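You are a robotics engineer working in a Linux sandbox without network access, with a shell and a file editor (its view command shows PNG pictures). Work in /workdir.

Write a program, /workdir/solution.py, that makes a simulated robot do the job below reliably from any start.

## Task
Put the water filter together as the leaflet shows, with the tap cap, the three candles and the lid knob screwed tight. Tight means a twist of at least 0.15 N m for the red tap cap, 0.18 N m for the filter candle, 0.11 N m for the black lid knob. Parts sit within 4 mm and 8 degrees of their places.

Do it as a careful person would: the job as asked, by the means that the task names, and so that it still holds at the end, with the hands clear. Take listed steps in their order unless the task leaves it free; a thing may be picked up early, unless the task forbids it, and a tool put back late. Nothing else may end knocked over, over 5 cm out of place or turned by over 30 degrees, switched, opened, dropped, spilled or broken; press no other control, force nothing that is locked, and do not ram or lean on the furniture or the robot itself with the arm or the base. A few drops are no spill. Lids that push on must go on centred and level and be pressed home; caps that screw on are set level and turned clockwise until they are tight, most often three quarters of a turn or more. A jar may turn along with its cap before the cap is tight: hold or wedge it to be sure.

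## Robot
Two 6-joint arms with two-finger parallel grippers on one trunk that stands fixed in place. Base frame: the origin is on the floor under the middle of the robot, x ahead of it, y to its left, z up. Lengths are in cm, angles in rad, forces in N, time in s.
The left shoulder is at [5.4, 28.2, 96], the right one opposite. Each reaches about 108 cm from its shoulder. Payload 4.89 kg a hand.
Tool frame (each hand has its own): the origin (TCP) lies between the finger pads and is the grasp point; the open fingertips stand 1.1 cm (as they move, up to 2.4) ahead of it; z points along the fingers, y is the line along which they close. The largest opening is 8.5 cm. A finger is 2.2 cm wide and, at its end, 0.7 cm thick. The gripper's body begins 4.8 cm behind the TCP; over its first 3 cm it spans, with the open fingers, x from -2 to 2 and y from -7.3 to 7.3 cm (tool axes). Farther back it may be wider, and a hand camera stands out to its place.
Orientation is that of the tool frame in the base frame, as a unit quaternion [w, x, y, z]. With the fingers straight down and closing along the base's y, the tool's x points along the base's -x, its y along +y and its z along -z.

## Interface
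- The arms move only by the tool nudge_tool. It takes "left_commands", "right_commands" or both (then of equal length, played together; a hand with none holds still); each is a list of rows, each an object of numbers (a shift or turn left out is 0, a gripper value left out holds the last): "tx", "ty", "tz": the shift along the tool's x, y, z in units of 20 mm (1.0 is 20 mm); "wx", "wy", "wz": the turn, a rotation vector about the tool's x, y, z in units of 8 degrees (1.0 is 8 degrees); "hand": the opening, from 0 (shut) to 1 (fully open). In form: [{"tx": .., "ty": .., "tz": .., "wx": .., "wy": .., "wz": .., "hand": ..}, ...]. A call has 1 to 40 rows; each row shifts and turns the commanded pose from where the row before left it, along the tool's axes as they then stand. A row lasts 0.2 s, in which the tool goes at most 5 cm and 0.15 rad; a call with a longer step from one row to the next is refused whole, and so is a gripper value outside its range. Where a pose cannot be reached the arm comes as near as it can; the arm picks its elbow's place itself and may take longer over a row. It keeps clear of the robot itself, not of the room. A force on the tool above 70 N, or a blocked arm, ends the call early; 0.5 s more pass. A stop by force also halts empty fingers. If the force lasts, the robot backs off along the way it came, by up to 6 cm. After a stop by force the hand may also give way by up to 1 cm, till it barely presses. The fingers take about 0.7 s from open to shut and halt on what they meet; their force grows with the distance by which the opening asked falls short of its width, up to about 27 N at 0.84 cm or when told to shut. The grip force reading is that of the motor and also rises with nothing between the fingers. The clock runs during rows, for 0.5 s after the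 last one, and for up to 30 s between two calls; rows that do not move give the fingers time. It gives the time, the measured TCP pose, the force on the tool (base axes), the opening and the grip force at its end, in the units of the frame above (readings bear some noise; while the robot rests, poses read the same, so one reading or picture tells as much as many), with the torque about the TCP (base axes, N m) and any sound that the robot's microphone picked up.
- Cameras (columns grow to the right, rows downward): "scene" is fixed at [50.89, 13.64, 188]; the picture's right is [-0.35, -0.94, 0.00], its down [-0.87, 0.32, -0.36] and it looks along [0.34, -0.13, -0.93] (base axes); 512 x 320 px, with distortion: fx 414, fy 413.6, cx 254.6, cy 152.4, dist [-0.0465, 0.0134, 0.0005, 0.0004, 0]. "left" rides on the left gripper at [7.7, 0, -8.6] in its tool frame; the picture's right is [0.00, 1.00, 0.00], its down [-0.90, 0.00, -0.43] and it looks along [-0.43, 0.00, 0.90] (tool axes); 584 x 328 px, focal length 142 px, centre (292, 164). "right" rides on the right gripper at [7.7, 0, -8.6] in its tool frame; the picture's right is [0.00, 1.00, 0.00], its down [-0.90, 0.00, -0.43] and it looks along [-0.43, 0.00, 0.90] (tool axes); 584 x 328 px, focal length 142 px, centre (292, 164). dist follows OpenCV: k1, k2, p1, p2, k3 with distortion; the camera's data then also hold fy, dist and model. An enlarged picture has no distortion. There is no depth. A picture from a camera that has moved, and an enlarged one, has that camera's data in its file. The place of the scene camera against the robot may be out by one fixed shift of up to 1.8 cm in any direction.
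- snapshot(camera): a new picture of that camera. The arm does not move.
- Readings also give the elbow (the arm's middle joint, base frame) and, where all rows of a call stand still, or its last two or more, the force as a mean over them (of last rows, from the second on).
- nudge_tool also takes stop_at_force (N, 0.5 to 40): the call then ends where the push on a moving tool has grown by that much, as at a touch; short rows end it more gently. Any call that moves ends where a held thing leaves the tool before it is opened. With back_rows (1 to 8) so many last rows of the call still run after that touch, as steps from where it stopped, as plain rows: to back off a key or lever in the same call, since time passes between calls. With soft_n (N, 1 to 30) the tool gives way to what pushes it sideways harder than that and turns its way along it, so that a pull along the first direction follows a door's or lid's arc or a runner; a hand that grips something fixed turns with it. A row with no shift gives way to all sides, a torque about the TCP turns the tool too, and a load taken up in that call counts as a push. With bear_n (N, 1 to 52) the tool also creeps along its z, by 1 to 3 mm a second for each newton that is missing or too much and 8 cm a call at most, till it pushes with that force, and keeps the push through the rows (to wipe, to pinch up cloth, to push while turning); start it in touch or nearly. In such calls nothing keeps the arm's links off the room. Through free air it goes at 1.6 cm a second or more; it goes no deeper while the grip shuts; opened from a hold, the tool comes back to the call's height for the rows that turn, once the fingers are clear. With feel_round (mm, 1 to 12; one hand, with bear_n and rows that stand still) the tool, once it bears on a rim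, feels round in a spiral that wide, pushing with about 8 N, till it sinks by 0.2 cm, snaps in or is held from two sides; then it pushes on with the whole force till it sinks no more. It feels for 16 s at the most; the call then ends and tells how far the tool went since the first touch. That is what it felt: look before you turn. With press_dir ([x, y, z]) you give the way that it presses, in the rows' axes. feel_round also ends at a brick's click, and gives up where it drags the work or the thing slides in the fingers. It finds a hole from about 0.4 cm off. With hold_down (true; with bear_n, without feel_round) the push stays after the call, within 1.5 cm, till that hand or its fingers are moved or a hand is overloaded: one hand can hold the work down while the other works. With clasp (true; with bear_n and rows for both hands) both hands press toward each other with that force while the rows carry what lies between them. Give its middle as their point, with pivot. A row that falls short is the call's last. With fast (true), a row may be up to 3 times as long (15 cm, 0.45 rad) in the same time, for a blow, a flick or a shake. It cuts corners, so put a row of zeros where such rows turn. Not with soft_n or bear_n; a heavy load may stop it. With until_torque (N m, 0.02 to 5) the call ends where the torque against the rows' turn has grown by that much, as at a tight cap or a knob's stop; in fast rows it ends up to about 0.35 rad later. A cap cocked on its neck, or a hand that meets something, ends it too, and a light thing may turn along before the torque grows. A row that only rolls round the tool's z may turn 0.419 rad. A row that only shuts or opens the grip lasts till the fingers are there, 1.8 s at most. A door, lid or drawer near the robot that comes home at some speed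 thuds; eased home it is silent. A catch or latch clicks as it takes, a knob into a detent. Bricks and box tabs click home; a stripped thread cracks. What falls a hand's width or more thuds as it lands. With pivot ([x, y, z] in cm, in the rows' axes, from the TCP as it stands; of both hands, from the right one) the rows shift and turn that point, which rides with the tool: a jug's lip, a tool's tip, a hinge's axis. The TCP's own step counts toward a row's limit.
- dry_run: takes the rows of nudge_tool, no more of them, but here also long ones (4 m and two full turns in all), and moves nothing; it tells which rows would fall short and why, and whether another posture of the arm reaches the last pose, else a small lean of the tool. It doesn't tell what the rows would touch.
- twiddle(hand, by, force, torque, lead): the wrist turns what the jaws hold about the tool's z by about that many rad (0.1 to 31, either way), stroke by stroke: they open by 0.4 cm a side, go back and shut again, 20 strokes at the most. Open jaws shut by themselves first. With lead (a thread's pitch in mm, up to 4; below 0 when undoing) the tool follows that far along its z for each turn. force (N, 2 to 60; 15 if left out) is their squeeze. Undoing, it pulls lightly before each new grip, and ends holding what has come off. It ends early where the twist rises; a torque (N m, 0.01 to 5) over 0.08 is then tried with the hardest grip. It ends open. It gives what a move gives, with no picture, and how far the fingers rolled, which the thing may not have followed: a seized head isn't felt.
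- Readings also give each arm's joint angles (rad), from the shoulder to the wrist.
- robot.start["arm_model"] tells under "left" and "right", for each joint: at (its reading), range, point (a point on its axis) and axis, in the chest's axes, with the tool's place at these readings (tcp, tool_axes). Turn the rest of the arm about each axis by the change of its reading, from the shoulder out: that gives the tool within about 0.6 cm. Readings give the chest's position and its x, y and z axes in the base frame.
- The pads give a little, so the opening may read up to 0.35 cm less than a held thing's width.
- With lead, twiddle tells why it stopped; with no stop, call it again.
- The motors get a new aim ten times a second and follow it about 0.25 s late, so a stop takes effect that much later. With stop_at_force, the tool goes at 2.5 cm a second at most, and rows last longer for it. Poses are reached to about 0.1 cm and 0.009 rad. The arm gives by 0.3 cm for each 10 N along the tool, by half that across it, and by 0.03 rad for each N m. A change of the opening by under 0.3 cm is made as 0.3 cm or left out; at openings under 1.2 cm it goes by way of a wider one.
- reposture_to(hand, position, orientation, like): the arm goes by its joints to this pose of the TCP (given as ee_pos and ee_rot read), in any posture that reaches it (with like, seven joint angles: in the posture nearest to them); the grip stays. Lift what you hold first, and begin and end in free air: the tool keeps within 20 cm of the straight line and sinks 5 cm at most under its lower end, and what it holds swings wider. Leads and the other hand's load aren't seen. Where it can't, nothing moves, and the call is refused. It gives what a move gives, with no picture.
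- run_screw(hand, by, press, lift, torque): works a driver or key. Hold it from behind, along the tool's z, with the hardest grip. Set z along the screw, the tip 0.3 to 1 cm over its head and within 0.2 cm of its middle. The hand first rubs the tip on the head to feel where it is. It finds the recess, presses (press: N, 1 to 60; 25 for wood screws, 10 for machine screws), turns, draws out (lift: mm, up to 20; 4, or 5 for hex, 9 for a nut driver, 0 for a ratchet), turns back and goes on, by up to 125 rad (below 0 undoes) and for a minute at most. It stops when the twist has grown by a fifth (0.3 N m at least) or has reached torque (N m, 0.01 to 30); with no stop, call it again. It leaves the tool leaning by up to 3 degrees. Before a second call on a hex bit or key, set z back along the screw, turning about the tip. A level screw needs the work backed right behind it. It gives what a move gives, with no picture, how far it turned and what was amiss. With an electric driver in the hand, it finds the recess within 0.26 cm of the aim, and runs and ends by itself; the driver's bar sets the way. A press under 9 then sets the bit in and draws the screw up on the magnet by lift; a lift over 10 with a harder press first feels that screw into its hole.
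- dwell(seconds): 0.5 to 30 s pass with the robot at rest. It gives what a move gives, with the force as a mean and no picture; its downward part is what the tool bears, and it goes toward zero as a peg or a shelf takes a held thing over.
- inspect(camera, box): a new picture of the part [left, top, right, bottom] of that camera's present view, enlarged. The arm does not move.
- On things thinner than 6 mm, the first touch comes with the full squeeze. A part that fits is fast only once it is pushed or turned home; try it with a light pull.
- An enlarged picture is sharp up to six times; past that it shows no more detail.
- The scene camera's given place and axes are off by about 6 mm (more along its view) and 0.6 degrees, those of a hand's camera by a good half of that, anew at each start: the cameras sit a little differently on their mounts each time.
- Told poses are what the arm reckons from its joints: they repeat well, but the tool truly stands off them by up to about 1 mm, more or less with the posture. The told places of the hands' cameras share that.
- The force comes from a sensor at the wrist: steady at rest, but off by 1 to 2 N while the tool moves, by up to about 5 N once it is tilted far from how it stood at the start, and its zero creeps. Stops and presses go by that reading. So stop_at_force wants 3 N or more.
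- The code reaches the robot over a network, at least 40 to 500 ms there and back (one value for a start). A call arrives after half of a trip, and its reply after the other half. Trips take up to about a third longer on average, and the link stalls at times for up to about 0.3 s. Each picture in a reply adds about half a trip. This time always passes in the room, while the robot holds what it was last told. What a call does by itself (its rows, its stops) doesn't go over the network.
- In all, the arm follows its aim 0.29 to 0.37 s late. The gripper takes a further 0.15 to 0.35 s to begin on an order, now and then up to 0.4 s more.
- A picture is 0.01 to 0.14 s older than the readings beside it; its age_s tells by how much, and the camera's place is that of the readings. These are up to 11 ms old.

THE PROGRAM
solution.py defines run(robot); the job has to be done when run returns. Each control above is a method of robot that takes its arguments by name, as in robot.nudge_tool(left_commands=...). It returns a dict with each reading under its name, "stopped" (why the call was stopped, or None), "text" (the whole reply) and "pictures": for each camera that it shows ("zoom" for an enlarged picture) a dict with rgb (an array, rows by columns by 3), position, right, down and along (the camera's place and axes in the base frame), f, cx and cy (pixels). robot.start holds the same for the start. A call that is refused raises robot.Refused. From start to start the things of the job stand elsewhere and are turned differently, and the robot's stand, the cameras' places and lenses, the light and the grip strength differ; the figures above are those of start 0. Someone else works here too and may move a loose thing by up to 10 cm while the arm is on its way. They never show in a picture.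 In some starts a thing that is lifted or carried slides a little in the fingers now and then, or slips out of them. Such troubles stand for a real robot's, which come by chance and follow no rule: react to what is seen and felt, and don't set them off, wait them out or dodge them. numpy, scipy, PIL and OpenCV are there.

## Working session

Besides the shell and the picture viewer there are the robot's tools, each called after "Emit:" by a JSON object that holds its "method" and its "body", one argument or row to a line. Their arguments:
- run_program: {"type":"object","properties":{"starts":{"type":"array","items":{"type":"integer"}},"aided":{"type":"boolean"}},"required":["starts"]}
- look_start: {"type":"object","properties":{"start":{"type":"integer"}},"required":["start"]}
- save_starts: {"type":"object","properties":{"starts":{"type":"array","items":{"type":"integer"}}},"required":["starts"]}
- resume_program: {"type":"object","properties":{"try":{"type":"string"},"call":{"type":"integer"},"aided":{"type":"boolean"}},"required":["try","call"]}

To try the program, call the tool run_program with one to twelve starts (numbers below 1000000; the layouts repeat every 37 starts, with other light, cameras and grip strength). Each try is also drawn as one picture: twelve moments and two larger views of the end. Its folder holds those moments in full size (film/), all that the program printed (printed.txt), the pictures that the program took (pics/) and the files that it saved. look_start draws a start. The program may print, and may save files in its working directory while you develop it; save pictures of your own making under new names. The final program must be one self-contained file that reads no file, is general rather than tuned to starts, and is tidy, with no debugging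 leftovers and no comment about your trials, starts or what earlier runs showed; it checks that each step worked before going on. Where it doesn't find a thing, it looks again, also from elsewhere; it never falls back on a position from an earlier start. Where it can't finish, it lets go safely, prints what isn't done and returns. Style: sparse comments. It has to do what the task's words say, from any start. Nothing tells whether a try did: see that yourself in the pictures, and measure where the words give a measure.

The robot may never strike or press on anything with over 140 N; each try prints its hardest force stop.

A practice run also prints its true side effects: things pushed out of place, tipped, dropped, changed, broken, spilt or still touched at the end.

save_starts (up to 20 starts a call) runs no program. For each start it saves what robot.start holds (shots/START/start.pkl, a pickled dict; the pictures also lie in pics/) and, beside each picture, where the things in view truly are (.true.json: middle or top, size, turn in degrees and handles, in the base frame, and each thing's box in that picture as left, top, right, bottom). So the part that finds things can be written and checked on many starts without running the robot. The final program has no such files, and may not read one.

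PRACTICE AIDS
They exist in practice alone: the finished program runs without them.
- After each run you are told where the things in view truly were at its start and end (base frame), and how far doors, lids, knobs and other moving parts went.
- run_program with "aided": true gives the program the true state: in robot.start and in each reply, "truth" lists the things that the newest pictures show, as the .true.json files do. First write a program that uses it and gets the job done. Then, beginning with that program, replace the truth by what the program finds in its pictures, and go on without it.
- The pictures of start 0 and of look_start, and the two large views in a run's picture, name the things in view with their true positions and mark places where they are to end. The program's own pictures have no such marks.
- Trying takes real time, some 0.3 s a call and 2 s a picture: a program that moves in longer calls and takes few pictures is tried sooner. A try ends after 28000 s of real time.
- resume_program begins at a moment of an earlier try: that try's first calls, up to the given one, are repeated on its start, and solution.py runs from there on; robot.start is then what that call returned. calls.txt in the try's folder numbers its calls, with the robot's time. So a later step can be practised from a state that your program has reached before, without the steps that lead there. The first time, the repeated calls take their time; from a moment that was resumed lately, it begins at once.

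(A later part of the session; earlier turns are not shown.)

```bash
cd /workdir && sed -n 1,420p src/e_job.py
```

```text
# ---------------------------------------------------------------- the job

class Grip:
    """How a part is held: the width, the radius at which that lies, and how low the fingertips come."""

    def __init__(self, width, tips, gap=1.8, radius=0., floor=None, shut=0., tilt_cost=3):
        self.width, self.tips, self.gap, self.radius, self.floor, self.shut = width, tips, gap, radius, floor, shut
        self.tilt_cost = tilt_cost

    def pose(self, body, yaw, tilt, side=0):
        rot, lean = tool_axes(yaw, tilt), swing(UP, body.rot[:, 2])
        back = .5 * min(1, tilt / (25 * DEG))
        floor = TABLE + .08 - body.pos[2] if self.floor is None else self.floor
        height = max(self.tips, floor + (1.1 - back) * np.sin(tilt))
        point = height * UP + side * self.radius * rot[:, 1] - rot @ [back, 0, finger_tip(self.width)]
        return body.pos + lean @ point, lean @ rot


class Seat:
    """Where a part goes: how high over the foot of its base.

    Above that place it first meets the base at entry. The hand brings it down to short, or at least to caught,
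    from where it finds its own way. It is then screwed in if there is a torque.
    """

    def __init__(self, side, base, height, entry, short=0., caught=.25, torque=0., press=4.):
        self.side, self.base, self.height, self.entry, self.short, self.caught = side, base, height, entry, short, caught
        self.torque, self.press = torque, press

    def place(self, base, above=0.):
        return base.pos + (self.height + above) * UP


GRIPS = {
    'pin': Grip(1.2, 2.1),
    'cap': Grip(3.1, 1.0),
    'cartridge': Grip(4.5, 4.4),
    'plate': Grip(.5, 1.5, gap=1.2, radius=6.84, floor=1.45),
    'washer': Grip(3.0, -.05, gap=1.4, shut=2.4, tilt_cost=9),
    'candle': Grip(3.6, 4.2),
    'ring': Grip(.73, .4, radius=7.53, floor=.3),
    'upper tank': Grip(.3, 7.3, radius=7.35),
    'sieve': Grip(1.6, .5, floor=.48),
    'lid': Grip(2.6, 1.7, floor=1.7),
    'knob': Grip(3.2, .5, floor=.3),
}
SEATS = {
    'pin': Seat('right', 'tap', .5, 2.4, short=.6, caught=2),
    'cap': Seat('right', 'tap', 1.38, 2.5, short=.78, caught=1.4, torque=.15),
    'cartridge': Seat('right', 'tank', 3.4, 1.1, short=.7, caught=.95),
    'plate': Seat('left', 'tank', 11.7, .8),
    'washer': Seat('left', 'stud', 0, 2, short=1.2, caught=1.92),
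    'candle': Seat('right', 'stud', .5, 1.5, short=.8, caught=1.2, torque=.18),
    'ring': Seat('left', 'plate', 1.3, 1.8, short=1.45, caught=1.7),
    'upper tank': Seat('right', 'plate', 2.18, .92),
    'sieve': Seat('right', 'upper tank', 8.6, 1.4),
    'lid': Seat('left', 'sieve', 1.08, .7),
    'knob': Seat('right', 'lid', 2.8, 1.4, short=.5, caught=1, torque=.11, press=12),
}
STEPS = [kind for kind in SEATS for _ in range(3 if SEATS[kind].base == 'stud' else 1)]
LEAST_QUALITY = {'tank': .42, 'plate': .7, 'sieve': .5, 'ring': .5, 'upper tank': .3, 'lid': .45, 'cartridge': .5, 'cap': .4,
                 'pin': .3, 'candle': .38, 'knob': .42, 'washer': .42}
CARRIERS = {'stud': 'plate', 'tap': 'tank'}
RACK_HEIGHT = 1.3
TAP_RADIUS, TAP_FOOT = 11.92, 4.1
STUD_RADIUS, PLATE_FLOOR = 4.0, 1.3
STROKE, THREAD = 90 * DEG, 4 * 360 * DEG
SOFTNESS = .055
SURE = .38
ATTEMPTS = 5


class Job:
    def __init__(self, robot):
        self.robot = robot
        self.left, self.right = Arm(robot, 'left'), Arm(robot, 'right')
        self.active = None
        self.loose, self.built = [], []
        self.rack = 0.
        self.origin = self.let_go = None
        self.done = self.failures = 0

    # ---- the room

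    def bodies(self, *without):
        return [b for b in self.built + self.loose if b not in without]

    def part(self, kind):
        parts = [b for b in self.loose if b.kind == kind]
        if not parts:
            raise Trouble(f'cannot find the {kind}')
        return min(parts, key=lambda b: b.pos[0])

    def fixed(self, *kinds):
        return [b for b in self.built if b.kind in kinds]

    def forget(self, body):
        self.loose = [b for b in self.loose if b is not body]

    @staticmethod
    def crowding(points, bodies):
        """A cost that grows as the points, or the room straight above them, come near the bodies."""
        cost = 0.
        for body in bodies:
            near = (span(points - body.pos) < body.shape.radius + 1.5) & (points[:, 2] < body.top + 1.5)
            if near.any():
                room = body.distance(points[near]).min()
                cost += 3 * max(0, 1.2 - room) + 30 * max(0, .3 - room)
        return cost

    def lift(self, points, pose, margin):
        """How far the hand has to rise from a pose for its points to stand clear over everything."""
        points = points @ pose[1].T + pose[0]
        floor = np.full(len(points), TABLE)
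        for body in self.bodies():
            over = span(points - body.middle) < body.shape.radius + margin
            floor[over] = np.maximum(floor[over], body.top)
        return max(0, (floor + margin - points[:, 2]).max())

    def travel(self, arm, goal, opening=None, margin=1.5):
        """Takes the hand and its load to a pose, by the lowest way that passes over everything."""
        self.use(arm)
        start = arm.pose
        points = np.vstack([hand_points(arm.opening), hand_points(opening or arm.opening)])[::2]
        if arm.load:
            rims = [heading(a) * r + z * UP for a in np.arange(24) * np.pi / 12 for z in (0, arm.load.shape.height)
                    for r in (arm.load.shape.radius, arm.load.shape.radius / 2)]
            points = np.vstack([points, arm.load.world(np.array(rims))])
        count = int(span(goal[0] - start[0]) / 1.5 + abs(yaw_of(goal[1]) - yaw_of(start[1])) / .12) + 3
        poses = blend(start, goal, np.linspace(0, 1, count))
        lifts = np.array([self.lift(points, pose, margin) for pose in poses])
        for i in range(count):
            for j in range(i + 2, count):
                lifts[i:j + 1] = np.maximum(lifts[i:j + 1], np.linspace(lifts[i], lifts[j], j + 1 - i))
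        path = [raised(pose, lift) for pose, lift in zip(poses, lifts)]
        step = 2.2 if arm.load else 3.5
        stopped = lifts[0] > .5 and arm.move(path[0], step=step)
        stopped = stopped or arm.move(*path[1:], opening=opening, step=step, trust=.25)
        if stopped:
            raise Trouble(stopped)
        if lifts[-1] > .05 and arm.creep(goal, 6):
            raise Trouble('the hand met something on its way down')

    def use(self, arm):
        """Gives one arm the room: the other draws back."""
        other, self.active = self.active, arm
        if other is not None and other is not arm:
            self.park(other)
            self.active = arm

    def park(self, arm):
        self.active = arm
        self.travel(arm, (np.array([52, .85 * arm.shoulder[1], TABLE + 34]), tool_axes(0, 0)))

    # ---- finding

    def missing(self):
        have = [b.kind for b in self.bodies()]
        return [kind for kind in LEAST_QUALITY if have.count(kind) < max(STEPS.count(kind), 1)]

    def survey(self, arm, x, y, yaw):
        """Looks down from high up. Returns what may be the missing parts, as (quality, body, view, arm)."""
        self.travel(arm, (np.array([x, y, TABLE + 38]), tool_axes(yaw, 12 * DEG)), opening=0.)
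        if arm.table_colour is None:
            view = arm.picture([142, 0, 442, 168])
            spots = np.stack(np.meshgrid(np.arange(-8, 20), np.arange(-25, 15) * np.sign(y), 0), -1).reshape(-1, 3)
            spots = spots + [x, y, TABLE]
            arm.table_colour = np.median(view.sample(view.tones, view.project(spots[view.sees(spots)])[None])[0], 0)
        views = arm.picture([142, 0, 442, 168]), arm.picture([188, 75, 396, 192])
        return [(value, body, view, arm) for kind in self.missing() for view in views
                for value, body in search(view, kind, TABLE + RACK_HEIGHT * (kind == 'washer'), (x - 22, x + 44, y - 38, y + 34), 6)]

    def find_all(self, first):
        """Surveys the table from one stand after another, until nothing is missing."""
        stands = [(72, -24, 0), (74, 24, 0), (82, -40, .5), (84, 38, -.3), (78, -8, -.5), (78, 8, .5)]
        if first is self.left:
            stands[:2] = stands[1::-1]
        sightings = []
        for x, y, yaw in stands:
            if not self.missing():
                break
            doubt = 1 if sightings else 1.3
            sightings += self.survey(self.left if y > 0 else self.right, x, y, yaw)
            for value, body, view, arm in sorted(sightings, key=lambda s: (-s[1].shape.radius, -s[0])):
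                others = self.bodies()
                if (body.kind in self.missing() and value > doubt * LEAST_QUALITY[body.kind] and quality(view, body, others)[1] > .4
                        and all(span(body.pos - b.pos) > body.shape.radius + b.shape.radius - 1 for b in others if b.kind != 'tap')):
                    self.note('found', body.kind, body.pos, value)
                    self.loose.append(body)
                    arm.found[body] = view

    def viewpoint(self, arm, body, distance, swivel=0., tilt=10 * DEG):
        """A pose from which the camera has the body in the free part of its picture."""
        points = hand_points(FULL_OPENING)
        screens = self.bodies(body) if body in self.loose else []
        for share in (1, .8, .6, .3, 0):
            for lean in [tilt, *np.arange(0, 46, 5) * DEG]:
                rot = tool_axes(arm.facing(body.pos) + share * swivel, lean)
                pose = body.middle - distance * rot @ [-np.sin(.2), 0, np.cos(.2)] - rot @ CAMERA[0], rot
                pose = raised(pose, max(body.top + 6 - pose[0][2], self.lift(points, pose, 3)))
                eye = pose[0] + rot @ CAMERA[0]
                if arm.spare_reach(pose) > 1.5 and not any(
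                        b.shape.hides(b.local(body.middle[None]), b.local(eye))[0] for b in screens if not b.shape.glass):
                    return pose
        return pose

    def visit(self, arm, body, *where):
        self.travel(arm, self.viewpoint(arm, body, *where), opening=FULL_OPENING)

    def calibrate(self, arm, kind):
        """Finds how the camera really sits, from views of one part with the hand turned and tilted."""
        self.find_all(arm)
        body, views = self.part(kind), []
        for distance, swivel, tilt in ((24, -1.1, 10), (21, 0, 35), (24, 1.1, 10), (21, 0, 0)):
            self.visit(arm, body, distance, swivel, tilt * DEG)
            views.append(arm.look(body, margin=2))
        guess = body.copy()
        mount = calibrate(views, guess, self.bodies(body), CAMERA)
        values = [quality(view, guess, self.bodies(body), .3)[0] for view in views]
        self.note('calibrate', kind, mount[0] - CAMERA[0], guess.pos, np.array(values))
        if min(values) < .6 - .04 * self.failures:
            self.forget(body)
            raise Trouble(f'the views of the {kind} do not agree')
        arm.mount, arm.shift = mount, (TABLE - guess.pos[2]) * UP
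        arm.offset, body.pos = arm.offset + arm.shift, guess.pos + arm.shift
        for other in self.loose:
            if other in arm.found and other is not body:
                arm.found[other].set_mount(mount)
                fit([arm.found[other]], slide(arm.found[other], other, 1.2))
                self.note('again', other.kind, other.pos)

    def measure(self, arm, body, radius=1., slack=FLAT, least_share=.2, held=False):
        """Fits the body to a new picture. Returns whether it is there, or None if too little of it is in sight."""
        view = arm.look(body, margin=radius + .6)
        others = self.bodies(body) + ([arm.held(view.tool)] if arm.load and not held else [])
        guess, value, share = refine(view, body, radius, others, slack=slack)
        self.note('measure', view, guess, others, value, share, guess.pos - body.pos)
        if share < least_share:
            return None
        if value > SURE * (.8 if body.shape.glass else 1):
            body.pos, body.rot = guess.pos, guess.rot
            return True
        return False

    def track(self, arm, base, radius, **options):
        """Measures a part of the filter; what is built on it and under it follows."""
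        before = base.pos
        seen = self.measure(arm, base, radius, **options)
        after, base.pos = base.pos, before
        if base.kind == 'stud':
            centre = self.fixed('plate')[0].pos
            spin = turn((bearing(after - centre) - bearing(before - centre)) * UP)
            for body in self.fixed('stud', 'washer', 'candle'):
                body.pos = centre + spin @ (body.pos - centre)
            base.pos = after
        else:
            self.shift_filter(after - before)
        return seen

    def shift_filter(self, shift):
        for body in self.built:
            body.pos = body.pos + shift

    @staticmethod
    def align(view, carrier, bodies, reach):
        """Swings the bodies round their carrier to where they agree best with the picture."""
        def swung(angle):
            return [Body(b.kind, carrier.pos + turn(angle * UP) @ (b.pos - carrier.pos)) for b in bodies]

        def agreement(group):
            return sum(np.prod(quality(view, b, [carrier] + [o for o in group if o is not b])) for b in group)

        for body, best in zip(bodies, max(map(swung, np.arange(-reach, reach, 1.5 * DEG)), key=agreement)):
            body.pos = best.pos
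        return bodies

    def find_studs(self, arm, plate):
        studs = [Body('stud', plate.pos + STUD_RADIUS * heading(k * 120 * DEG) + PLATE_FLOOR * UP) for k in range(3)]
        return self.align(arm.look(plate), plate, studs, 60 * DEG)

    def plate_turn(self, spoke):
        """How far the plate has to turn for one stud to point away from the tap; spoke leads to any stud."""
        return wrap(bearing(self.fixed('tank')[0].pos - self.fixed('tap')[0].pos) - bearing(spoke), 120 * DEG)

    def find_filter(self, arm):
        """Looks for the filter from high up: where it stands, and how its tap and its studs are turned."""
        top = max(self.fixed('tank', 'plate', 'upper tank', 'sieve', 'lid'), key=lambda b: b.top)
        self.visit(arm, top, 32, .5 * (-1) ** self.failures * min(self.failures, 1))
        x, y, z = top.pos
        found = search(arm.look(top, margin=11), top.kind, z, (x - 12, x + 12, y - 12, y + 12))
        self.note('filter', top.kind, top.pos, [(round(v, 2), b.pos) for v, b in found])
        if not found or found[0][0] < .6 * LEAST_QUALITY[top.kind]:
            raise Trouble('cannot find the filter')
        shift = found[0][1].pos - top.pos
        self.shift_filter(shift)
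        if span(shift) > 2:
            self.visit(arm, top, 32)
        if top.kind in CARRIERS.values():
            self.track(arm, top, .8)
            view = arm.look(self.fixed('tank')[0], top, margin=6)
            self.align(view, self.fixed('tank')[0], self.fixed('tap', 'pin', 'cap'), 80 * DEG)
            self.align(view, top, self.fixed('stud', 'washer', 'candle'), 60 * DEG)

    def look_at(self, arm, base):
        """Takes a close look at the part of the filter on which the next one goes."""
        whole = self.fixed('plate')[0] if base.kind == 'stud' else base
        for swivel in (0, .7, -.7):
            self.visit(arm, whole, {'tap': 17, 'tank': 27, 'upper tank': 25}.get(whole.kind, 21), swivel)
            if self.track(arm, whole, 1.2) and (base is whole or self.track(arm, base, .8) is not False):
                return
            self.find_filter(arm)
        raise Trouble(f'cannot make out the {base.kind}')

    def note(self, *args):
        pass

    # ---- taking

    def plan(self, arm, body, base, yaw_change=None):
        """The hand's turn and tilt for taking the body and for setting it on its base: (yaw, yaw there, tilt, side)."""
        grip, seat = GRIPS[body.kind], SEATS[body.kind]
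        others = self.bodies(body)
        goal = Body(body.kind, seat.place(base, 0 if seat.torque else seat.short + .4))
        rise = {'cartridge': 11, 'ring': 8.5, 'upper tank': 8.5}.get(body.kind, seat.entry + 3)
        opened, shut = hand_points(grip.width + grip.gap), hand_points(grip.width + .9)
        turns, strokes = np.arange(-120, 121, 10) * DEG, round(STROKE / (10 * DEG)) if seat.torque else 0
        liking = .7 * (-1) ** self.failures * (self.failures > 1)

        def cost(part, yaw, tilt, side, points, lift):
            pose = grip.pose(part, yaw, tilt, side)
            spare = min(arm.spare_reach(pose), arm.spare_reach(raised(pose, lift)))
            if spare < .7:
                return np.inf
            world = points @ pose[1].T + pose[0]
            beyond = (world[:, 0] - .3 * (world[:, 2] - TABLE)).max() - max(100, part.pos[0] + part.shape.radius + 2)
            low = world[points[:, 2] < -4, 2].min() - TABLE
            return (self.crowding(world, others) + .3 * max(0, 3 - spare) + max(0, beyond) + 3 * max(0, 2.5 - low)
                    + .3 * (yaw - arm.facing(part.pos) - liking) ** 2)

        best = (np.inf,)
        on_rack = body.kind == 'washer' and abs(body.pos[2] - TABLE - RACK_HEIGHT) < .5
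        yaws, there = [self.rack] if on_rack else arm.facing(body.pos) + turns, arm.facing(goal.pos) + turns
        for tilt in np.arange(0, 51, 5) * DEG:
            if grip.tilt_cost * tilt > best[0]:
                break
            for side in (-1, 1) if grip.radius else (0,):
                takes = [cost(body, yaw, tilt, side, opened, 4) + grip.tilt_cost * tilt for yaw in yaws]
                if yaw_change is not None:
                    for take, yaw in zip(takes, yaws):
                        best = min(best, (take + cost(goal, yaw + yaw_change, tilt, side, shut, rise), yaw, yaw + yaw_change, tilt, side))
                    continue
                puts = np.array([cost(goal, yaw, tilt, side, shut, 0) for yaw in there])
                over = np.array([arm.spare_reach(raised(grip.pose(goal, yaw, tilt, side), rise)) < .7 for yaw in there])
                puts = [puts[k - strokes:k + 1].mean() + puts[k - strokes:k + 1].max() if k >= strokes and not over[k] else np.inf
                        for k in range(len(puts))]
                best = min(best, (min(takes) + min(puts) / 2, yaws[np.argmin(takes)], there[np.argmin(puts)], tilt, side))
        if not np.isfinite(best[0]):
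            self.forget(body)
            raise Trouble(f'cannot reach the {body.kind}')
        self.note('plan', body.kind, best[0], np.round(np.array(best[1:4]) / DEG), best[4])
        return best[1:]

    def check_around(self, arm, body, around):
        """Makes sure that the parts round a body still stand where they did."""
        view = arm.look(body, margin=12)
        for other in around:
            _, value, share = refine(view, other, .6, self.bodies(other))
            self.note('around', other.kind, value, share)
            if share > .7 and value < .25:
                self.forget(other)
                raise Trouble(f'the {other.kind} is not where it was')

    def take(self, arm, body, yaw, tilt, side):
        """Closes the fingers on the body."""
        grip = GRIPS[body.kind]
        around = [b for b in self.loose if span(b.pos - body.pos) < 14 + b.shape.radius + body.shape.radius and b is not body]
        rise = body.shape.height - grip.tips + 2.5
        high = max([rise] + [b.top + 1.5 - body.pos[2] - grip.tips for b in around])
        self.travel(arm, raised(grip.pose(body, yaw, tilt, side), high), opening=grip.width + grip.gap)
        if around and self.failures < 2:
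            self.check_around(arm, body, around)
        self.forget(body)
        if not self.measure(arm, body, 1.):
            raise Trouble(f'the {body.kind} is not where it was')
        pose = grip.pose(body, yaw, tilt, side)
        if high > rise + .5 and arm.creep(raised(pose, rise), 5):
            raise Trouble('the hand met something on its way down')
        arm.move(raised(pose, rise - 1), trust=.5)
        if arm.creep(pose) or not self.measure(arm, body, .4):
            raise Trouble(f'the fingers do not stand round the {body.kind}')
        width = arm.grip(grip.shut)
        self.note('width', width, arm.told('finger_force'))
        if not -.45 < width - grip.width < .25:
            raise Trouble(f'the fingers did not close on the {body.kind}')
        arm.hold(body)
        arm.load.pos[1] = -side * grip.radius
        self.origin = body.pos.copy(), pose[1]

    @staticmethod
    def holds(arm):
        grip = GRIPS[arm.load.kind]
        return max(grip.width - .5, grip.shut + .12) < arm.opening < grip.width + .5

    def check_load(self, arm):
        """Measures how the part sits in the fingers."""
        kind = arm.load.kind
        if not self.holds(arm):
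            raise Trouble(f'the {kind} has slipped out of the fingers')
        view = arm.look(arm.held(), margin=1.2)
        before, axes = arm.held(view.tool), view.tool[1]
        others = self.bodies()
        big = before.shape.radius > 5
        squash = axes @ np.diag([1, arm.opening / 3.2 if kind == 'washer' else 1, 1]) @ axes.T
        body, value, share = refine(view, Body(kind, before.pos, squash @ before.rot), .8, others, axes.T[[0, 2]],
                                    slack=(.4, .3 if big else .03, .4, .1 if big else .01, .1, 1e-4), axes=axes,
                                    reach=.6 if big else .2)
        self.note('load', view, body, others, value, share, (body.pos - before.pos) @ axes)
        if value < SURE * (.8 if body.shape.glass else 1):
            raise Trouble(f'the {kind} has slid in the fingers')
        body.rot = swing(before.rot[:, 2], unit(body.rot[:, 2])) @ before.rot
```

```bash
cd /workdir && sed -n 421,900p src/e_job.py
```

```text
        sight = unit(before.middle - view.eye)
        if not big and np.linalg.norm(np.cross(body.pos - before.pos, sight)) < .12:
            body.pos -= sight * ((body.pos - before.pos) @ sight)
        arm.hold(body, view.tool)

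    # ---- placing

    def lower(self, arm, base, near):
        """Brings the held part over its base and lets it down into its seat."""
        kind, seat = arm.load.kind, SEATS[arm.load.kind]

        def pose(height, aside=0.):
            return arm.pose_for(seat.place(base, height) + aside * heading(yaw_of(near)), near)

        hover = seat.entry + (3 if kind == 'candle' else 2)
        around = [b.top - seat.place(base)[2] + 1.5 for b in self.fixed('candle') if arm.load.shape.radius > 5]
        self.travel(arm, pose(max([hover] + around)))
        for aside in (0, .12, -.12, 0):
            self.check_load(arm)
            if arm.creep(pose(hover), 5):
                continue
            if all(self.track(arm, b, .5, least_share=.35) is False for b in [base] + self.fixed(CARRIERS.get(base.kind))):
                raise Trouble(f'the {base.kind} is not where it was')
            if not (arm.creep(pose(seat.entry + 1, aside), trust=1) or arm.creep(pose(seat.entry + .3, aside), trust=1)):
                self.note('over', arm.held().pos - seat.place(base))
                for force in (3,) if kind == 'washer' else (4, 6):
                    arm.creep(pose(seat.short - .5, aside), force, step=.15)
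                    height = (arm.held().pos - seat.place(base))[2]
                    self.note('down', force, arm.held().pos - seat.place(base))
                    if height < seat.short + .25:
                        break
                if height < seat.caught:
                    return
            arm.move(raised(arm.commanded, hover), step=1)
        raise Trouble(f'the {kind} does not go into its seat')

    def screw(self, arm, base):
        """Turns the held part clockwise, stroke by stroke, until it is tight. Ends with open fingers."""
        kind, seat = arm.load.kind, SEATS[arm.load.kind]
        rot, foot, width = arm.commanded[1], arm.held(arm.commanded).pos, arm.opening
        left = THREAD * np.clip((foot - seat.place(base))[2] / seat.short + .1, 0, 1)
        self.origin, slow = None, False

        def pose(angle, depth=0.):
            return raised(turned((foot - rot @ arm.load.pos, rot), foot, -angle), -depth)

        def sunk(angle):
            return seat.short * np.clip(angle, 0, max(left, 0)) / THREAD

        for count in range(int(2 * THREAD / STROKE)):
            overdue = left < -3 * STROKE
            give = SOFTNESS * seat.press * (1.5 if slow or overdue or count == 0 else 1)
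            step = 2 if slow else 8.15 if left > 1.2 * STROKE else 5
            angles = np.arange(0, STROKE + 1e-6, step * DEG)[:37]
            stopped = arm.follow([arm.commanded, pose(0, give / 2)] + [pose(a, sunk(a) + give) for a in angles], 0.,
                                 until_torque=seat.torque * (1.2 if overdue else 1.5))
            angle = yaw_of(rot) - yaw_of(arm.pose[1])
            self.note('stroke', count, angle / DEG, arm.told('contact_force'), bool(stopped), arm.told('ft_torque')[2], self.robot.t)
            if stopped and 'torque' not in stopped:
                raise Trouble(stopped)
            if arm.opening < width - .4:
                raise Trouble(f'the fingers have lost the {kind}')
            if stopped and slow and angle < 25 * DEG:
                arm.grip(width + .9)
                return
            foot = foot - sunk(angle) * UP
            left, slow = left - angle, bool(stopped)
            back = np.linspace(angle, 0, int(max(angle, 0) / (8.3 * DEG)) + 2)
            arm.follow([arm.commanded] + [pose(a) for a in back[1:]], width + .9)
            if count == 0 or count % 3 == 1:
                body = Body(kind, arm.held().pos)
                if self.measure(arm, body, .4, (.5, .5, .5) + FLAT[3:], held=True):
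                    foot = foot + body.pos - arm.held().pos
                    if base.kind == 'stud':
                        centre = self.fixed('plate')[0].pos
                        foot = centre + turn(np.clip(self.plate_turn(foot - centre), -.05, .05) * UP) @ (foot - centre)
                    arm.follow([pose(0)])
        raise Trouble(f'the {kind} does not get tight')

    def press(self, arm, point, force):
        """Presses straight down on a point with the shut fingers."""
        rot = arm.commanded[1]
        pose = point - rot[:, 2] * finger_tip(0), rot
        self.travel(arm, raised(pose, 2), opening=0.)
        if arm.creep(raised(pose, -1)):
            arm.bear(force, 3)
        arm.move(raised(pose, 4), step=1.5, trust=1)

    # ---- checking

    @staticmethod
    def play(body):
        """How a part that has been let go may shift and lean."""
        lean = .1 if body.shape.radius > 2 else 1e-4
        return .2, .2, 1, lean, lean, 1e-4

    def sits(self, body, base):
        miss = body.pos - SEATS[body.kind].place(base)
        self.note('seated', body.kind, miss, body.lean / DEG)
        return abs(miss[2]) < .25 and span(miss) < 1.5 and body.lean < 4 * DEG

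    def seen_seated(self, arm, body, base):
        return self.measure(arm, body, .3, self.play(body)) and self.sits(body, base)

    def on_seat(self, arm, kind, base):
        """The part, if it has been left on or in its seat."""
        seat, others = SEATS[kind], self.bodies()
        if self.let_go is None or span(self.let_go - base.pos) > 8:
            return None
        guesses = [Body(kind, seat.place(base, height)) for height in np.arange(0, seat.entry + .3, .4)]
        self.visit(arm, guesses[0], 22, 0, 25 * DEG)
        view = arm.look(guesses[0], guesses[-1], margin=2)
        guesses = [refine(view, guess, 1, others, slack=self.play(guess))[0] for guess in guesses]
        body = max(guesses, key=lambda guess: quality(view, guess, others)[0])
        self.note('onseat', view, body, others, *quality(view, body, others), body.pos - seat.place(base))
        return body if quality(view, body, others)[0] > .8 * LEAST_QUALITY[kind] else None

    # ---- the steps

    def base_for(self, kind):
        bases = self.fixed(SEATS[kind].base)
        free = [b for b in bases if all(span(b.pos - other.pos) > 2 for other in self.fixed(kind))]
        return max(free, key=lambda b: b.pos[0])

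    def put_in(self, arm, body, base, on_thread=False):
        """Takes the body to its seat, screws it in if need be, and lets go. Returns the body as it should then stand."""
        seat, yaw_change = SEATS[body.kind], None
        if body.kind == 'plate':
            self.visit(arm, body, 20)
            self.measure(arm, body)
            yaw_change = self.plate_turn(self.find_studs(arm, body)[0].pos - body.pos)
        yaw, there, tilt, side = self.plan(arm, body, base, yaw_change)
        self.take(arm, body, there if on_thread else yaw, tilt, side)
        if not on_thread:
            arm.move(raised(arm.commanded, 1.5), step=.6)
            self.check_load(arm)
            self.lower(arm, base, tool_axes(there, tilt))
        if seat.torque:
            self.screw(arm, base)
        else:
            arm.grip(arm.opening + .9)
        self.let_go, arm.load = arm.held().pos, None
        arm.move(raised(arm.commanded, 4), step=1.5, trust=1)
        return Body(body.kind, np.r_[self.let_go[:2], seat.place(base)[2]])

    def fit_part(self, kind):
        seat, base = SEATS[kind], self.base_for(kind)
        arm = getattr(self, seat.side)
        body = self.on_seat(arm, kind, base)
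        if body is None:
            self.let_go = None
            self.find_all(arm)
            self.look_at(arm, base)
            body = self.put_in(arm, self.part(kind), base)
        elif seat.torque or not (kind == 'cartridge' or self.sits(body, base)):
            body = self.put_in(arm, body, base, on_thread=bool(seat.torque))
        for force in (20, 35, 50) if kind == 'cartridge' else (0,):
            if force:
                self.press(arm, body.pos + (body.shape.height + .3) * UP, force)
            if self.seen_seated(arm, body, base):
                self.built.append(Body(kind, seat.place(base)))
                self.let_go = None
                return
        raise Trouble(f'the {kind} does not sit in its place')

    def note_studs(self):
        plate = self.fixed('plate')[0]
        self.look_at(self.left, plate)
        self.built += self.find_studs(self.left, plate)

    def take_stock(self):
        self.find_all(self.right)
        washers = sorted((b.pos for b in self.loose if b.kind == 'washer'), key=lambda p: p[0])
        if len(washers) < 2:
            raise Trouble('cannot find the washers')
        self.rack = bearing(washers[-1] - washers[0])
        tank = self.part('tank')
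        self.forget(tank)
        self.built = [tank, Body('tap', tank.pos + [-TAP_RADIUS, 0, TAP_FOOT])]

    def recover(self, arm):
        """Puts back what the hand still holds, and draws it clear."""
        if arm.load:
            self.let_go = arm.held().pos
            if self.origin and self.holds(arm):
                foot, rot = self.origin
                try:
                    self.travel(arm, arm.pose_for(foot + 3 * UP, rot))
                    arm.creep(arm.pose_for(foot - 1.5 * UP, rot), 3, step=.2)
                except Trouble as trouble:
                    print(f'While putting the {arm.load.kind} back: {trouble}.')
                self.let_go = arm.held().pos
        if arm.told('finger_force') > 3:
            arm.grip(min(arm.opening + 1.2, FULL_OPENING))
        arm.load = None
        arm.move(raised(arm.commanded, 5), step=1.5, trust=1)

    def persist(self, step, *arguments):
        """Does a step; where it goes wrong, tidies up and tries again."""
        for self.failures in range(ATTEMPTS):
            try:
                return step(*arguments)
            except Trouble as trouble:
                print(f'Setback: {trouble}.')
                self.recover(self.active)
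                if self.failures == ATTEMPTS - 1:
                    raise

    def prepare(self):
        self.persist(self.park, self.left)
        self.persist(self.find_all, self.right)
        self.persist(self.calibrate, self.left, 'plate')
        self.persist(self.calibrate, self.right, 'sieve')
        self.persist(self.take_stock)
        self.persist(self.find_filter, self.right)

    def assemble(self):
        for kind in STEPS[self.done:]:
            self.note('step', kind)
            self.persist(self.fit_part, kind)
            self.done += 1
            if kind == 'plate':
                self.persist(self.note_studs)


def run(robot):
    job = Job(robot)
    try:
        job.prepare()
        job.assemble()
        print('The filter is put together.')
    except Trouble as trouble:
        print(f'Stopped: {trouble}. Not done: {", ".join(STEPS[job.done:])}.')
    try:
        job.persist(job.park, job.active)
    except Trouble as trouble:
        print(f'The hand could not draw back: {trouble}.')
```

```bash
cd /workdir && cat dev/hooks.py; echo ------; cat dev/full.py; echo ------; cat dev/quick.py; echo ------; cat dev/x4.py; echo -----; cat dev/off.py; echo -----; cat dev/pl.py; echo ----; cat last.sh; cat dev/stats.py; ls runs | tail -30
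```

```text
import pickle, os, time
np.set_printoptions(precision=2, suppress=True, linewidth=200)
LOG=open('log.txt','w')
_print=print
def print(*a):
    _print(*a); _print('>>',*a,file=LOG,flush=True)
class Spy:
    def __init__(s, robot): s._r=robot; s.n=0; s.start=robot.start; s.Refused=robot.Refused; s.truth=robot.start.get('truth'); s.t=0
    def __getattr__(s, name):
        f=getattr(s._r,name)
        def g(**kw):
            r=f(**kw); s.n+=1; s.t=r.get('clock',s.t)
            if r.get('truth'): s.truth=r['truth']
            extra=[l for l in r['text'].split('\n') if not l.startswith(('left','right','chest','clock','taken','truth')) and 'times;' not in l and 'as much as was asked' not in l and 'the amount asked' not in l]
            if extra: print('   [%d %s]'%(s.n,name),' | '.join(extra)[:330])
            return r
        return g
def _note(self,what,*a):
    n=self.robot.n
    if what=='step': return save(self,'%02d_%03d'%(self.done,n))
    if a and isinstance(a[0],View):
        v,b,others=a[:3]; im=(255*(v.rgb[...,::-1]/255.)**.8).astype('u1').copy()
        for p in Outline(v,b,others).pixels: cv2.circle(im,(int(p[0]*16),int(p[1]*16)),12,(255,0,255),-1,cv2.LINE_AA,4)
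        cv2.imwrite('v%03d_%s_%s.jpg'%(n,what,b.kind.replace(' ','')),im)
        pickle.dump((dict(rgb=v.rgb,f=v.f,cx=v.centre[0]+.5,cy=v.centre[1]+.5),v.tool,v.opening,((v.eye-v.tool[0])@v.tool[1],v.tool[1].T@v.axes),v.table_colour,[(o.kind,o.pos,o.rot) for o in [b]+list(others)]),open('v%03d.pkl'%n,'wb'))
        a=(b.kind,b.pos,'lean %.1f'%(b.lean/DEG))+a[3:]
    def f(x): return '%.2f'%x if isinstance(x,float) else '('+' '.join(map(f,x))+')' if isinstance(x,tuple) else str(x)
    LOG.write(' '.join([str(n),what,*map(f,a)])+'\n'); LOG.flush()
Job.note=_note
def save(job,name):
    def pack(o):
        if isinstance(o,Body):
            if not hasattr(o,'uid'): o.uid=np.random.randint(1<<30)
            return {'#':o.uid,**{k:pack(v) for k,v in o.__dict__.items() if k not in('shape','uid')}}
        if isinstance(o,Arm): return {'@':o.side}
        if isinstance(o,list): return [pack(x) for x in o]
        if isinstance(o,dict): return {k:pack(x) for k,x in o.items()}
        return o
    d={k:pack(v) for k,v in job.__dict__.items() if k not in('robot','left','right')}
    arms={a.side:{k:pack(v) for k,v in a.__dict__.items() if k not in('robot','reply','found')} for a in (job.left,job.right)}
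    pickle.dump((d,arms,job.robot.n),open('state_%s.pkl'%name,'wb')); LOG.write('== state %s call %d t %.0f\n'%(name,job.robot.n,job.robot.t))
def restore(robot,path):
    d,arms,n=pickle.load(open(path,'rb')); job=Job.__new__(Job); job.robot=robot; robot.n=n; B={}
    job.left,job.right=Arm.__new__(Arm),Arm.__new__(Arm)
    def un(o):
        if isinstance(o,dict) and '#' in o:
            if o['#'] not in B:
                B[o['#']]=b=Body(o['kind'],o['pos'],o['rot']); b.__dict__.update({k:un(v) for k,v in o.items() if k!='#'})
            return B[o['#']]
        if isinstance(o,dict) and '@' in o: return getattr(job,o['@'])
        if isinstance(o,list): return [un(x) for x in o]
        if isinstance(o,dict): return {k:un(x) for k,x in o.items()}
        return o
    job.__dict__.update({k:un(v) for k,v in d.items()})
    r=robot.dwell(seconds=.5)
    for s,a in arms.items(): arm=getattr(job,s); arm.__dict__.update({k:un(v) for k,v in a.items()}); arm.found={}; arm.robot=robot; arm.reply=r
    return job
def show(job,arm,tag=''):
    b=arm.held().pos if arm.load else arm.pose[0]
    print(job.robot.n,tag,b-[0,0,TABLE],'F',arm.told('contact_force'),'T',arm.told('ft_torque'),'op',arm.opening)
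def _rest(self, seconds=1):
    self.reply = self.robot.dwell(seconds=seconds); return self.told('mean force')
Arm.rest=_rest
------
_run=run
def run(robot):
    t=time.time(); _run(Spy(robot)); print('real %.0f cpu %.0f'%(time.time()-t,time.process_time()))
------
def _screw(self,arm,base):
    seat=SEATS[arm.load.kind]; self.origin=None
    start,centre,width=arm.commanded,arm.held(arm.commanded).pos,arm.opening
    arm.follow([start]+[raised(turned(start,centre,-a*DEG),-SOFTNESS*seat.press*1.5*min(1,.5+a)) for a in np.arange(0,90,8.)],0.,until_torque=.25)
    arm.grip(width+.9)
    arm.move(raised(turned(start,centre,0),0))
Job.screw=_screw
_put=Job.put_in
def _put_in(self,arm,body,base,on_thread=False):
    b=_put(self,arm,body,base,on_thread); s=SEATS[b.kind]
    if s.torque: b.pos[2]+=s.short*15/16
    return b
Job.put_in=_put_in
_sits=Job.sits
def _s(self,body,base):
    s=SEATS[body.kind]; b=body.copy()
    if s.torque: b.pos[2]-=s.short*15/16
    return _sits(self,b,base)
Job.sits=_s
_run=run
def run(robot):
    t=time.time(); _run(Spy(robot)); print('real %.0f cpu %.0f'%(time.time()-t,time.process_time()))
------
_screw=Job.screw
def _sc(self,arm,base):
    _screw(self,arm,base)
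    robot=self.robot; kind=arm.load.kind; width=arm.opening-.9
    names={'cap':('cap','lower'),'candle':('candle','plate','lower'),'knob':('knob','steel lid','sieve','upper')}[kind]
    def truth():
        arm.picture([0,0,584,328]); t=[x for x in robot.truth if any(n in x['name'] for n in names) and span(np.array(x['centre'])-arm.held().pos)<14 and (x['centre'][2]>80)]
        return ' '.join('%s %.0f'%(x['name'][-5:],x['yaw']) for x in t)
    home=turned(arm.commanded,arm.held(arm.commanded).pos,0)
    def series(angles,down):
        arm.follow([arm.commanded]*2,trust=1); ts=[]
        for k in range(3): f0=arm.rest(.5); ts.append(arm.told('ft_torque'))
        t0=np.mean(ts,0)
        arm.grip(0); start,centre=arm.commanded,arm.held(arm.commanded).pos; out=[]; y0=yaw_of(arm.pose[1])
        for a in angles:
            arm.follow([raised(turned(start,centre,a*DEG),-down)]); f=arm.told('contact_force')-f0
            t=arm.told('ft_torque')-t0
            out.append('%.0f:%.0f'%((yaw_of(arm.pose[1])-y0)/DEG,100*(t+np.cross((arm.pose[0]-centre)/100,f))[2]))
        g=arm.told('finger_force'); arm.grip(width+.9); arm.follow([start])
        print(kind,'grip %.0f fz %.0f'%(g,f[2]),' '.join(out),'|',truth())
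    print(kind,truth())
    for k in range(3): series(-np.arange(0,29,4),(.9,1.4,2)[k] if kind=='knob' else .33)
    series(np.arange(0,29,4),.9 if kind=='knob' else .2)
Job.screw=_sc
n=int(os.getcwd().split('start')[-1])
STEPS_ALL=STEPS
def _assemble(self):
    todo={0:['pin','cap','plate','washer','candle'],1:['plate','ring','upper tank','sieve','lid','knob']}[n in KNOBS]
    for kind in todo:
        self.persist(self.fit_part,kind)
        if kind=='plate': self.persist(self.note_studs)
Job.assemble=_assemble
KNOBS=(37,8)
-----
import glob,pickle,sys
src=''.join(open(f).read() for f in sorted(glob.glob('/workdir/src/*.py')))
exec(src)
np.set_printoptions(precision=3,suppress=True,linewidth=200)
sys.path.insert(0,'/workdir/tmp')
from mont import mont
def load(path):
    pic,tool,op,mount,tc,bs=pickle.load(open(path,'rb'))
    v=View(pic,tool,op,mount,tc); bs=[Body(*b) for b in bs]
    return v,bs[0],bs[1:]
def draw(v,b,others=(),s=2,gamma=.6):
    im=cv2.resize((255*(v.rgb[...,::-1]/255.)**gamma).astype('u1'),None,fx=s,fy=s,interpolation=cv2.INTER_CUBIC)
    for bb in (b if isinstance(b,list) else [b]):
        for p in Outline(v,bb,others).pixels: cv2.circle(im,(int(((p[0]+.5)*s-.5)*16),int(((p[1]+.5)*s-.5)*16)),14,(255,0,255),-1,cv2.LINE_AA,4)
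    return im
-----
exec(open('/workdir/dev/off.py').read())
import os
os.chdir('/workdir/tmp')
exec(open('/workdir/dev/hooks.py').read())
class R:
    n=0;t=0
    def dwell(s,**k): return {}
for path in sys.argv[1:]:
    job=restore(R(),path)
    arm=job.left; base=job.base_for('washer'); body=job.part('washer'); grip=GRIPS['washer']
    print(path,body.pos,base.pos,job.rack/DEG)
    others=job.bodies(body)
    def parts(foot,yaw,tilt,op):
        pose=grip.pose(foot,yaw,tilt); points=hand_points(op); world=points@pose[1].T+pose[0]
        beyond = (world[:, 0] - .3 * (world[:, 2] - TABLE)).max() - max(100, foot[0] + body.shape.radius + 2)
        return {b.kind:round(job.crowding(world,[b]),2) for b in others if job.crowding(world,[b])>0},round(beyond,1)
    for tilt in np.arange(0,51,10)*DEG:
        print(round(tilt/DEG),'take',parts(body.pos,job.rack,tilt,4.4),'put',[parts(base.pos+1.6*UP,y*DEG,tilt,3.9) for y in (-90,-50,0)])
----
#!/bin/bash
cd /workdir; d=$(ls -d runs/${2:-}* | tail -1); echo $d; tail -${1:-200} $d/log.txt | cut -c1-220
import sys,glob,re,collections,numpy as np
np.set_printoptions(precision=2,suppress=True,linewidth=200)
S=collections.defaultdict(list)
def vecs(l): return [np.array(v.split(),float) for v in re.findall(r'\[([^\]]*)\]',l)]
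for pre in sys.argv[1:]:
  for d in sorted(glob.glob('runs/'+pre+'*')):
    kind=None
    for l in open(d+'/log.txt'):
        w=l.split()
        if l.startswith(('==','>>')): continue
        tag=d.split('start')[1]+':'+w[0]
        if w[1] in('measure','load'):
            k=l.split('[')[0].split(None,2)[2].strip(); m=re.search(r'lean (\S+) (\S+) (\S+)',l); v=vecs(l)
            if float(m[3])>.2: S[w[1]+' '+k+' q'].append((float(m[2]),tag))
            S[w[1]+' '+k+' -shift'].append((-np.linalg.norm(v[1]),tag))
        if w[1]=='plan':
            kind=l.split('[')[0].split(None,2)[2].rsplit(None,1)[0]; S['plan '+kind+' -cost'].append((-float(l.split('[')[0].split()[-1]),tag+' '+str(vecs(l)[0])))
        if w[1]=='down': S['down %s %s'%(kind,w[2])].append((-vecs(l)[0][2],tag))
        if w[1]=='seated':
            v=vecs(l)[0]; S['seated '+kind+' -dz'].append((-abs(v[2]),tag)); S['seated '+kind+' -xy'].append((-np.hypot(*v[:2]),tag)); S['seated '+kind+' -lean'].append((-float(w[-1]),tag))
for k in sorted(S):
    v=sorted(S[k]); print(k,len(v),'med %.2f'%abs(v[len(v)//2][0]),'|',', '.join('%.2f %s'%(abs(a),t) for a,t in v[:3]))
028_start17
028_start18
028_start19
028_start4
028_start8
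028_start9
029_start18
030_start18
031_start16
031_start18
031_start4
031_start8
032_start18
032_start37
032_start38
032_start39
032_start4
032_start40
032_start42
032_start43
032_start44
032_start46
032_start47
032_start8
033_start18
034_start18
035_start11
035_start12
035_start37
035_start8
```

View /workdir/start0/pics/000_scene.png

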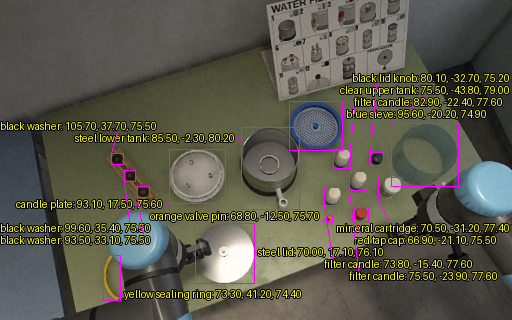

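```bash
cd /workdir && for d in runs/035*; do echo == $d; cat $d/printed.txt | cut -c1-260 | head -50; done; grep -h "stroke 1[5-9]\|stroke 2" runs/032_start37/log.txt runs/032_start4/log.txt | cut -c1-150
```

```text
== runs/035_start11
cap  tank -87 p cap -75
cap grip 42 fz 6 0:2 -3:14 -7:27 -11:28 -15:31 -19:31 -23:27 -27:15 |  tank -87 p cap -89
cap grip 43 fz 5 0:6 -3:36 -7:45 -11:40 -15:46 -19:55 -23:50 -27:49 |  tank -88 p cap -105
cap grip 43 fz 5 0:-3 -3:35 -7:35 -11:46 -15:57 -19:68 -23:56 -27:55 |  tank -88 p cap -109
cap grip 42 fz 5 -0:1 4:-13 8:-16 12:-17 16:-5 20:-10 24:-12 28:-8 |  tank -87 p cap -85
candle  tank -87 plate -93 andle -24
candle grip 40 fz 6 0:-1 -3:40 -7:47 -11:42 -15:43 -19:51 -23:45 -27:38 |  tank -91 plate -105 andle -39
candle grip 43 fz 5 0:-7 -3:37 -7:40 -11:45 -15:41 -19:35 -23:43 -27:28 |  tank -105 plate -128 andle -63
candle grip 43 fz 6 -0:11 -3:28 -7:45 -11:57 -15:45 -19:48 -23:57 -27:56 |  tank -116 plate -151 andle -89
candle grip 43 fz 5 -0:13 3:-20 7:-39 11:-47 15:-17 19:-30 23:-34 23:-22 |  tank -109 plate -130 andle -66
The filter is put together.
real 941 cpu 27
== runs/035_start12
cap  tank -98 p cap -106
cap grip 23 fz 6 0:-1 -3:25 -7:33 -11:34 -15:35 -19:44 -23:40 -27:46 |  tank -98 p cap -124
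cap grip 22 fz 3 0:-3 -3:31 -7:32 -11:29 -15:24 -19:36 -23:39 -27:44 |  tank -98 p cap -127
cap grip 23 fz 6 0:1 -3:36 -7:41 -11:34 -16:29 -19:26 -23:43 -27:49 |  tank -98 p cap -128
cap grip 23 fz 5 0:2 3:-2 8:-7 12:-4 16:-3 20:-7 24:2 28:-4 |  tank -98 p cap -107
candle  tank -98 plate -103 andle -94
candle grip 23 fz 5 0:-0 -3:34 -7:43 -11:42 -15:50 -19:49 -23:42 -27:45 |  tank -98 plate -111 andle -104
candle grip 21 fz 7 0:6 -4:29 -8:34 -11:36 -16:43 -20:47 -24:33 -27:45 |  tank -101 plate -118 andle -112
candle grip 22 fz 6 0:-0 -4:24 -8:22 -11:23 -16:16 -20:32 -23:40 -28:23 |  tank -102 plate -123 andle -119
   [371 nudge_tool] stopped in row 1 (right hand): the held thing left the tool; the commanded pose is now the measured one
candle grip 17 fz 1 -0:-11 4:-24 8:-28 12:-15 16:-16 20:-12 21:-4 28:-2 |  tank -106 plate -152 andle -147
Setback: the candle does not sit in its place.
Setback: cannot make out the stud.
Setback: the candle does not go into its seat.
candle  tank -105 plate -118 andle -113 andle 19
candle grip 22 fz 6 -0:-1 -3:39 -7:33 -11:33 -15:51 -19:57 -23:48 -27:50 |  tank -109 plate -128 andle -123 andle 10
candle grip 22 fz 5 0:4 -3:48 -7:44 -11:44 -15:31 -19:52 -23:41 -27:51 |  tank -114 plate -131 andle -126 andle 7
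candle grip 23 fz 7 0:7 -3:65 -7:51 -11:53 -16:32 -20:24 -23:39 -27:50 |  tank -126 plate -145 andle -140 andle -7
candle grip 23 fz 5 0:-7 4:-24 8:-25 12:-31 16:-23 20:-23 24:-21 28:-13 |  tank -127 plate -145 andle -140 andle 16
Setback: the candle does not sit in its place.
Setback: cannot make out the stud.
Stopped: cannot make out the stud. Not done: pin, cap, cartridge, plate, washer, washer, washer, candle, candle, candle, ring, upper tank, sieve, lid, knob.
real 1973 cpu 57
== runs/035_start37
knob  tank -103 sieve -69 l lid -105  knob -51
knob grip 42 fz 14 0:0 -4:14 -7:29 -11:30 -15:31 -19:27 -23:32 -27:33 |  tank -103 sieve -87 l lid -124  knob -77
knob grip 43 fz 20 -0:-0 -3:51 -7:52 -11:49 -15:43 -19:45 -23:34 -27:43 |  tank -103 sieve -113 l lid -150  knob -103
knob grip 43 fz 20 -0:2 -4:31 -8:28 -12:27 -16:25 -20:46 -24:45 -27:45 |  tank -103 sieve -122 l lid -159  knob -112
knob grip 43 fz 15 -0:1 4:-24 8:-18 12:-16 16:-11 20:-9 24:-4 28:-1 |  tank -103 sieve -122 l lid -159  knob -84
The filter is put together.
real 961 cpu 26
== runs/035_start8
knob  tank -96 sieve -84 l lid -120  knob -46
knob grip 24 fz 13 0:3 -3:20 -7:36 -11:37 -15:34 -19:38 -23:40 -27:31 |  tank -97 sieve -104 l lid -142  knob -73
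knob grip 24 fz 11 0:7 -3:25 -7:38 -11:38 -15:34 -19:29 -23:26 -27:27 |  tank -97 sieve -107 l lid -145  knob -75
knob grip 24 fz 12 0:11 -3:39 -7:38 -11:39 -16:26 -19:30 -23:22 -28:18 |  tank -97 sieve -107 l lid -146  knob -76
knob grip 24 fz 13 0:6 4:-23 7:-18 12:-20 16:-16 20:-10 24:-10 28:-9 |  tank -97 sieve -107 l lid -146  knob -52
The filter is put together.
real 918 cpu 27
82 stroke 2 89.61 [ 0. -1.  6.] False 0.01 164.10
116 stroke 15 89.87 [-4.1 -2.3  5.1] False 0.03 279.50
118 stroke 16 14.97 [0.5 0.7 1.2] True -0.23 286.10
122 stroke 17 0.96 [1.8 1.4 0.8] True -0.15 292.10
279 stroke 2 89.29 [-0.6 -1.4  4.4] False -0.02 568.60
313 stroke 15 89.83 [-1.4 -0.9  5.9] False -0.05 685.20
315 stroke 16 16.52 [1.  2.5 0.3] True -0.03 691.90
319 stroke 17 5.03 [1.6 2.5 0.2] True -0.05 698.60
351 stroke 2 89.59 [0.8 0.1 3.9] False 0.00 760.90
385 stroke 15 89.97 [ 1.  -1.   5.2] False 0.02 874.70
387 stroke 16 14.57 [0.1 0.5 1. ] True -0.12 881.60
391 stroke 17 1.45 [0.2 1.3 1.2] True -0.04 887.60
423 stroke 2 89.35 [-5.6 -4.3  5. ] False 0.05 946.80
457 stroke 15 89.35 [-4.9 -4.8  4.1] False 0.14 1067.80
459 stroke 16 5.68 [ 0.6 -1.   0.7] True -0.13 1074.90
463 stroke 17 1.32 [ 0.9 -0.9  0.1] True -0.07 1080.70
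580 stroke 2 89.80 [ 1.3  1.  11.6] False -0.04 1314.10
614 stroke 15 89.73 [ 1.1  1.3 11.3] False -0.02 1443.60
616 stroke 16 39.03 [0.4 2.2 0.3] True -0.13 1451.50
620 stroke 17 5.54 [ 1.6  2.2 -0.1] True -0.02 1458.60
83 stroke 2 89.46 [-1.9 -4.8  3.9] False 0.10 166.20
117 stroke 15 89.88 [-1.8 -3.9  2.8] False 0.12 283.10
119 stroke 16 21.93 [-0.8 -0.8 -0.9] True -0.12 290.20
123 stroke 17 0.77 [-1.5 -1.3 -0.3] True -0.15 296.10
312 stroke 2 89.21 [-1.6 -3.2  2.5] False 0.08 622.20
346 stroke 15 89.72 [-1.1 -2.5  1.7] False 0.07 740.20
348 stroke 16 10.61 [ 1.   1.  -0.7] True -0.11 746.90
352 stroke 17 5.87 [-0.7  0.4 -0.4] True -0.15 754.20
417 stroke 2 89.41 [0.6 2.1 4.8] False 0.05 863.90
451 stroke 15 90.00 [-0.5 -2.3  3.2] False 0.06 981.10
453 stroke 16 9.86 [-0.7  0.4  0.5] True -0.10 988.00
457 stroke 17 2.76 [-0.6  0.7 -0.1] True -0.09 994.30
521 stroke 2 89.21 [-1.6 -1.7  2. ] False 0.04 1101.00
555 stroke 15 89.66 [-0.9  0.6  3.1] False 0.04 1219.30
557 stroke 16 14.90 [-0.6 -0.1 -0.4] True -0.09 1226.20
561 stroke 17 2.64 [-1.   0.7  0.6] True -0.14 1232.40
711 stroke 2 89.75 [-0.7 -2.6  8.1] False 0.06 1519.60
745 stroke 15 81.30 [-2.  -0.4  0.4] True 0.00 1647.50
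747 stroke 16 8.81 [-1.1  1.  -0.2] True -0.13 1655.30
```

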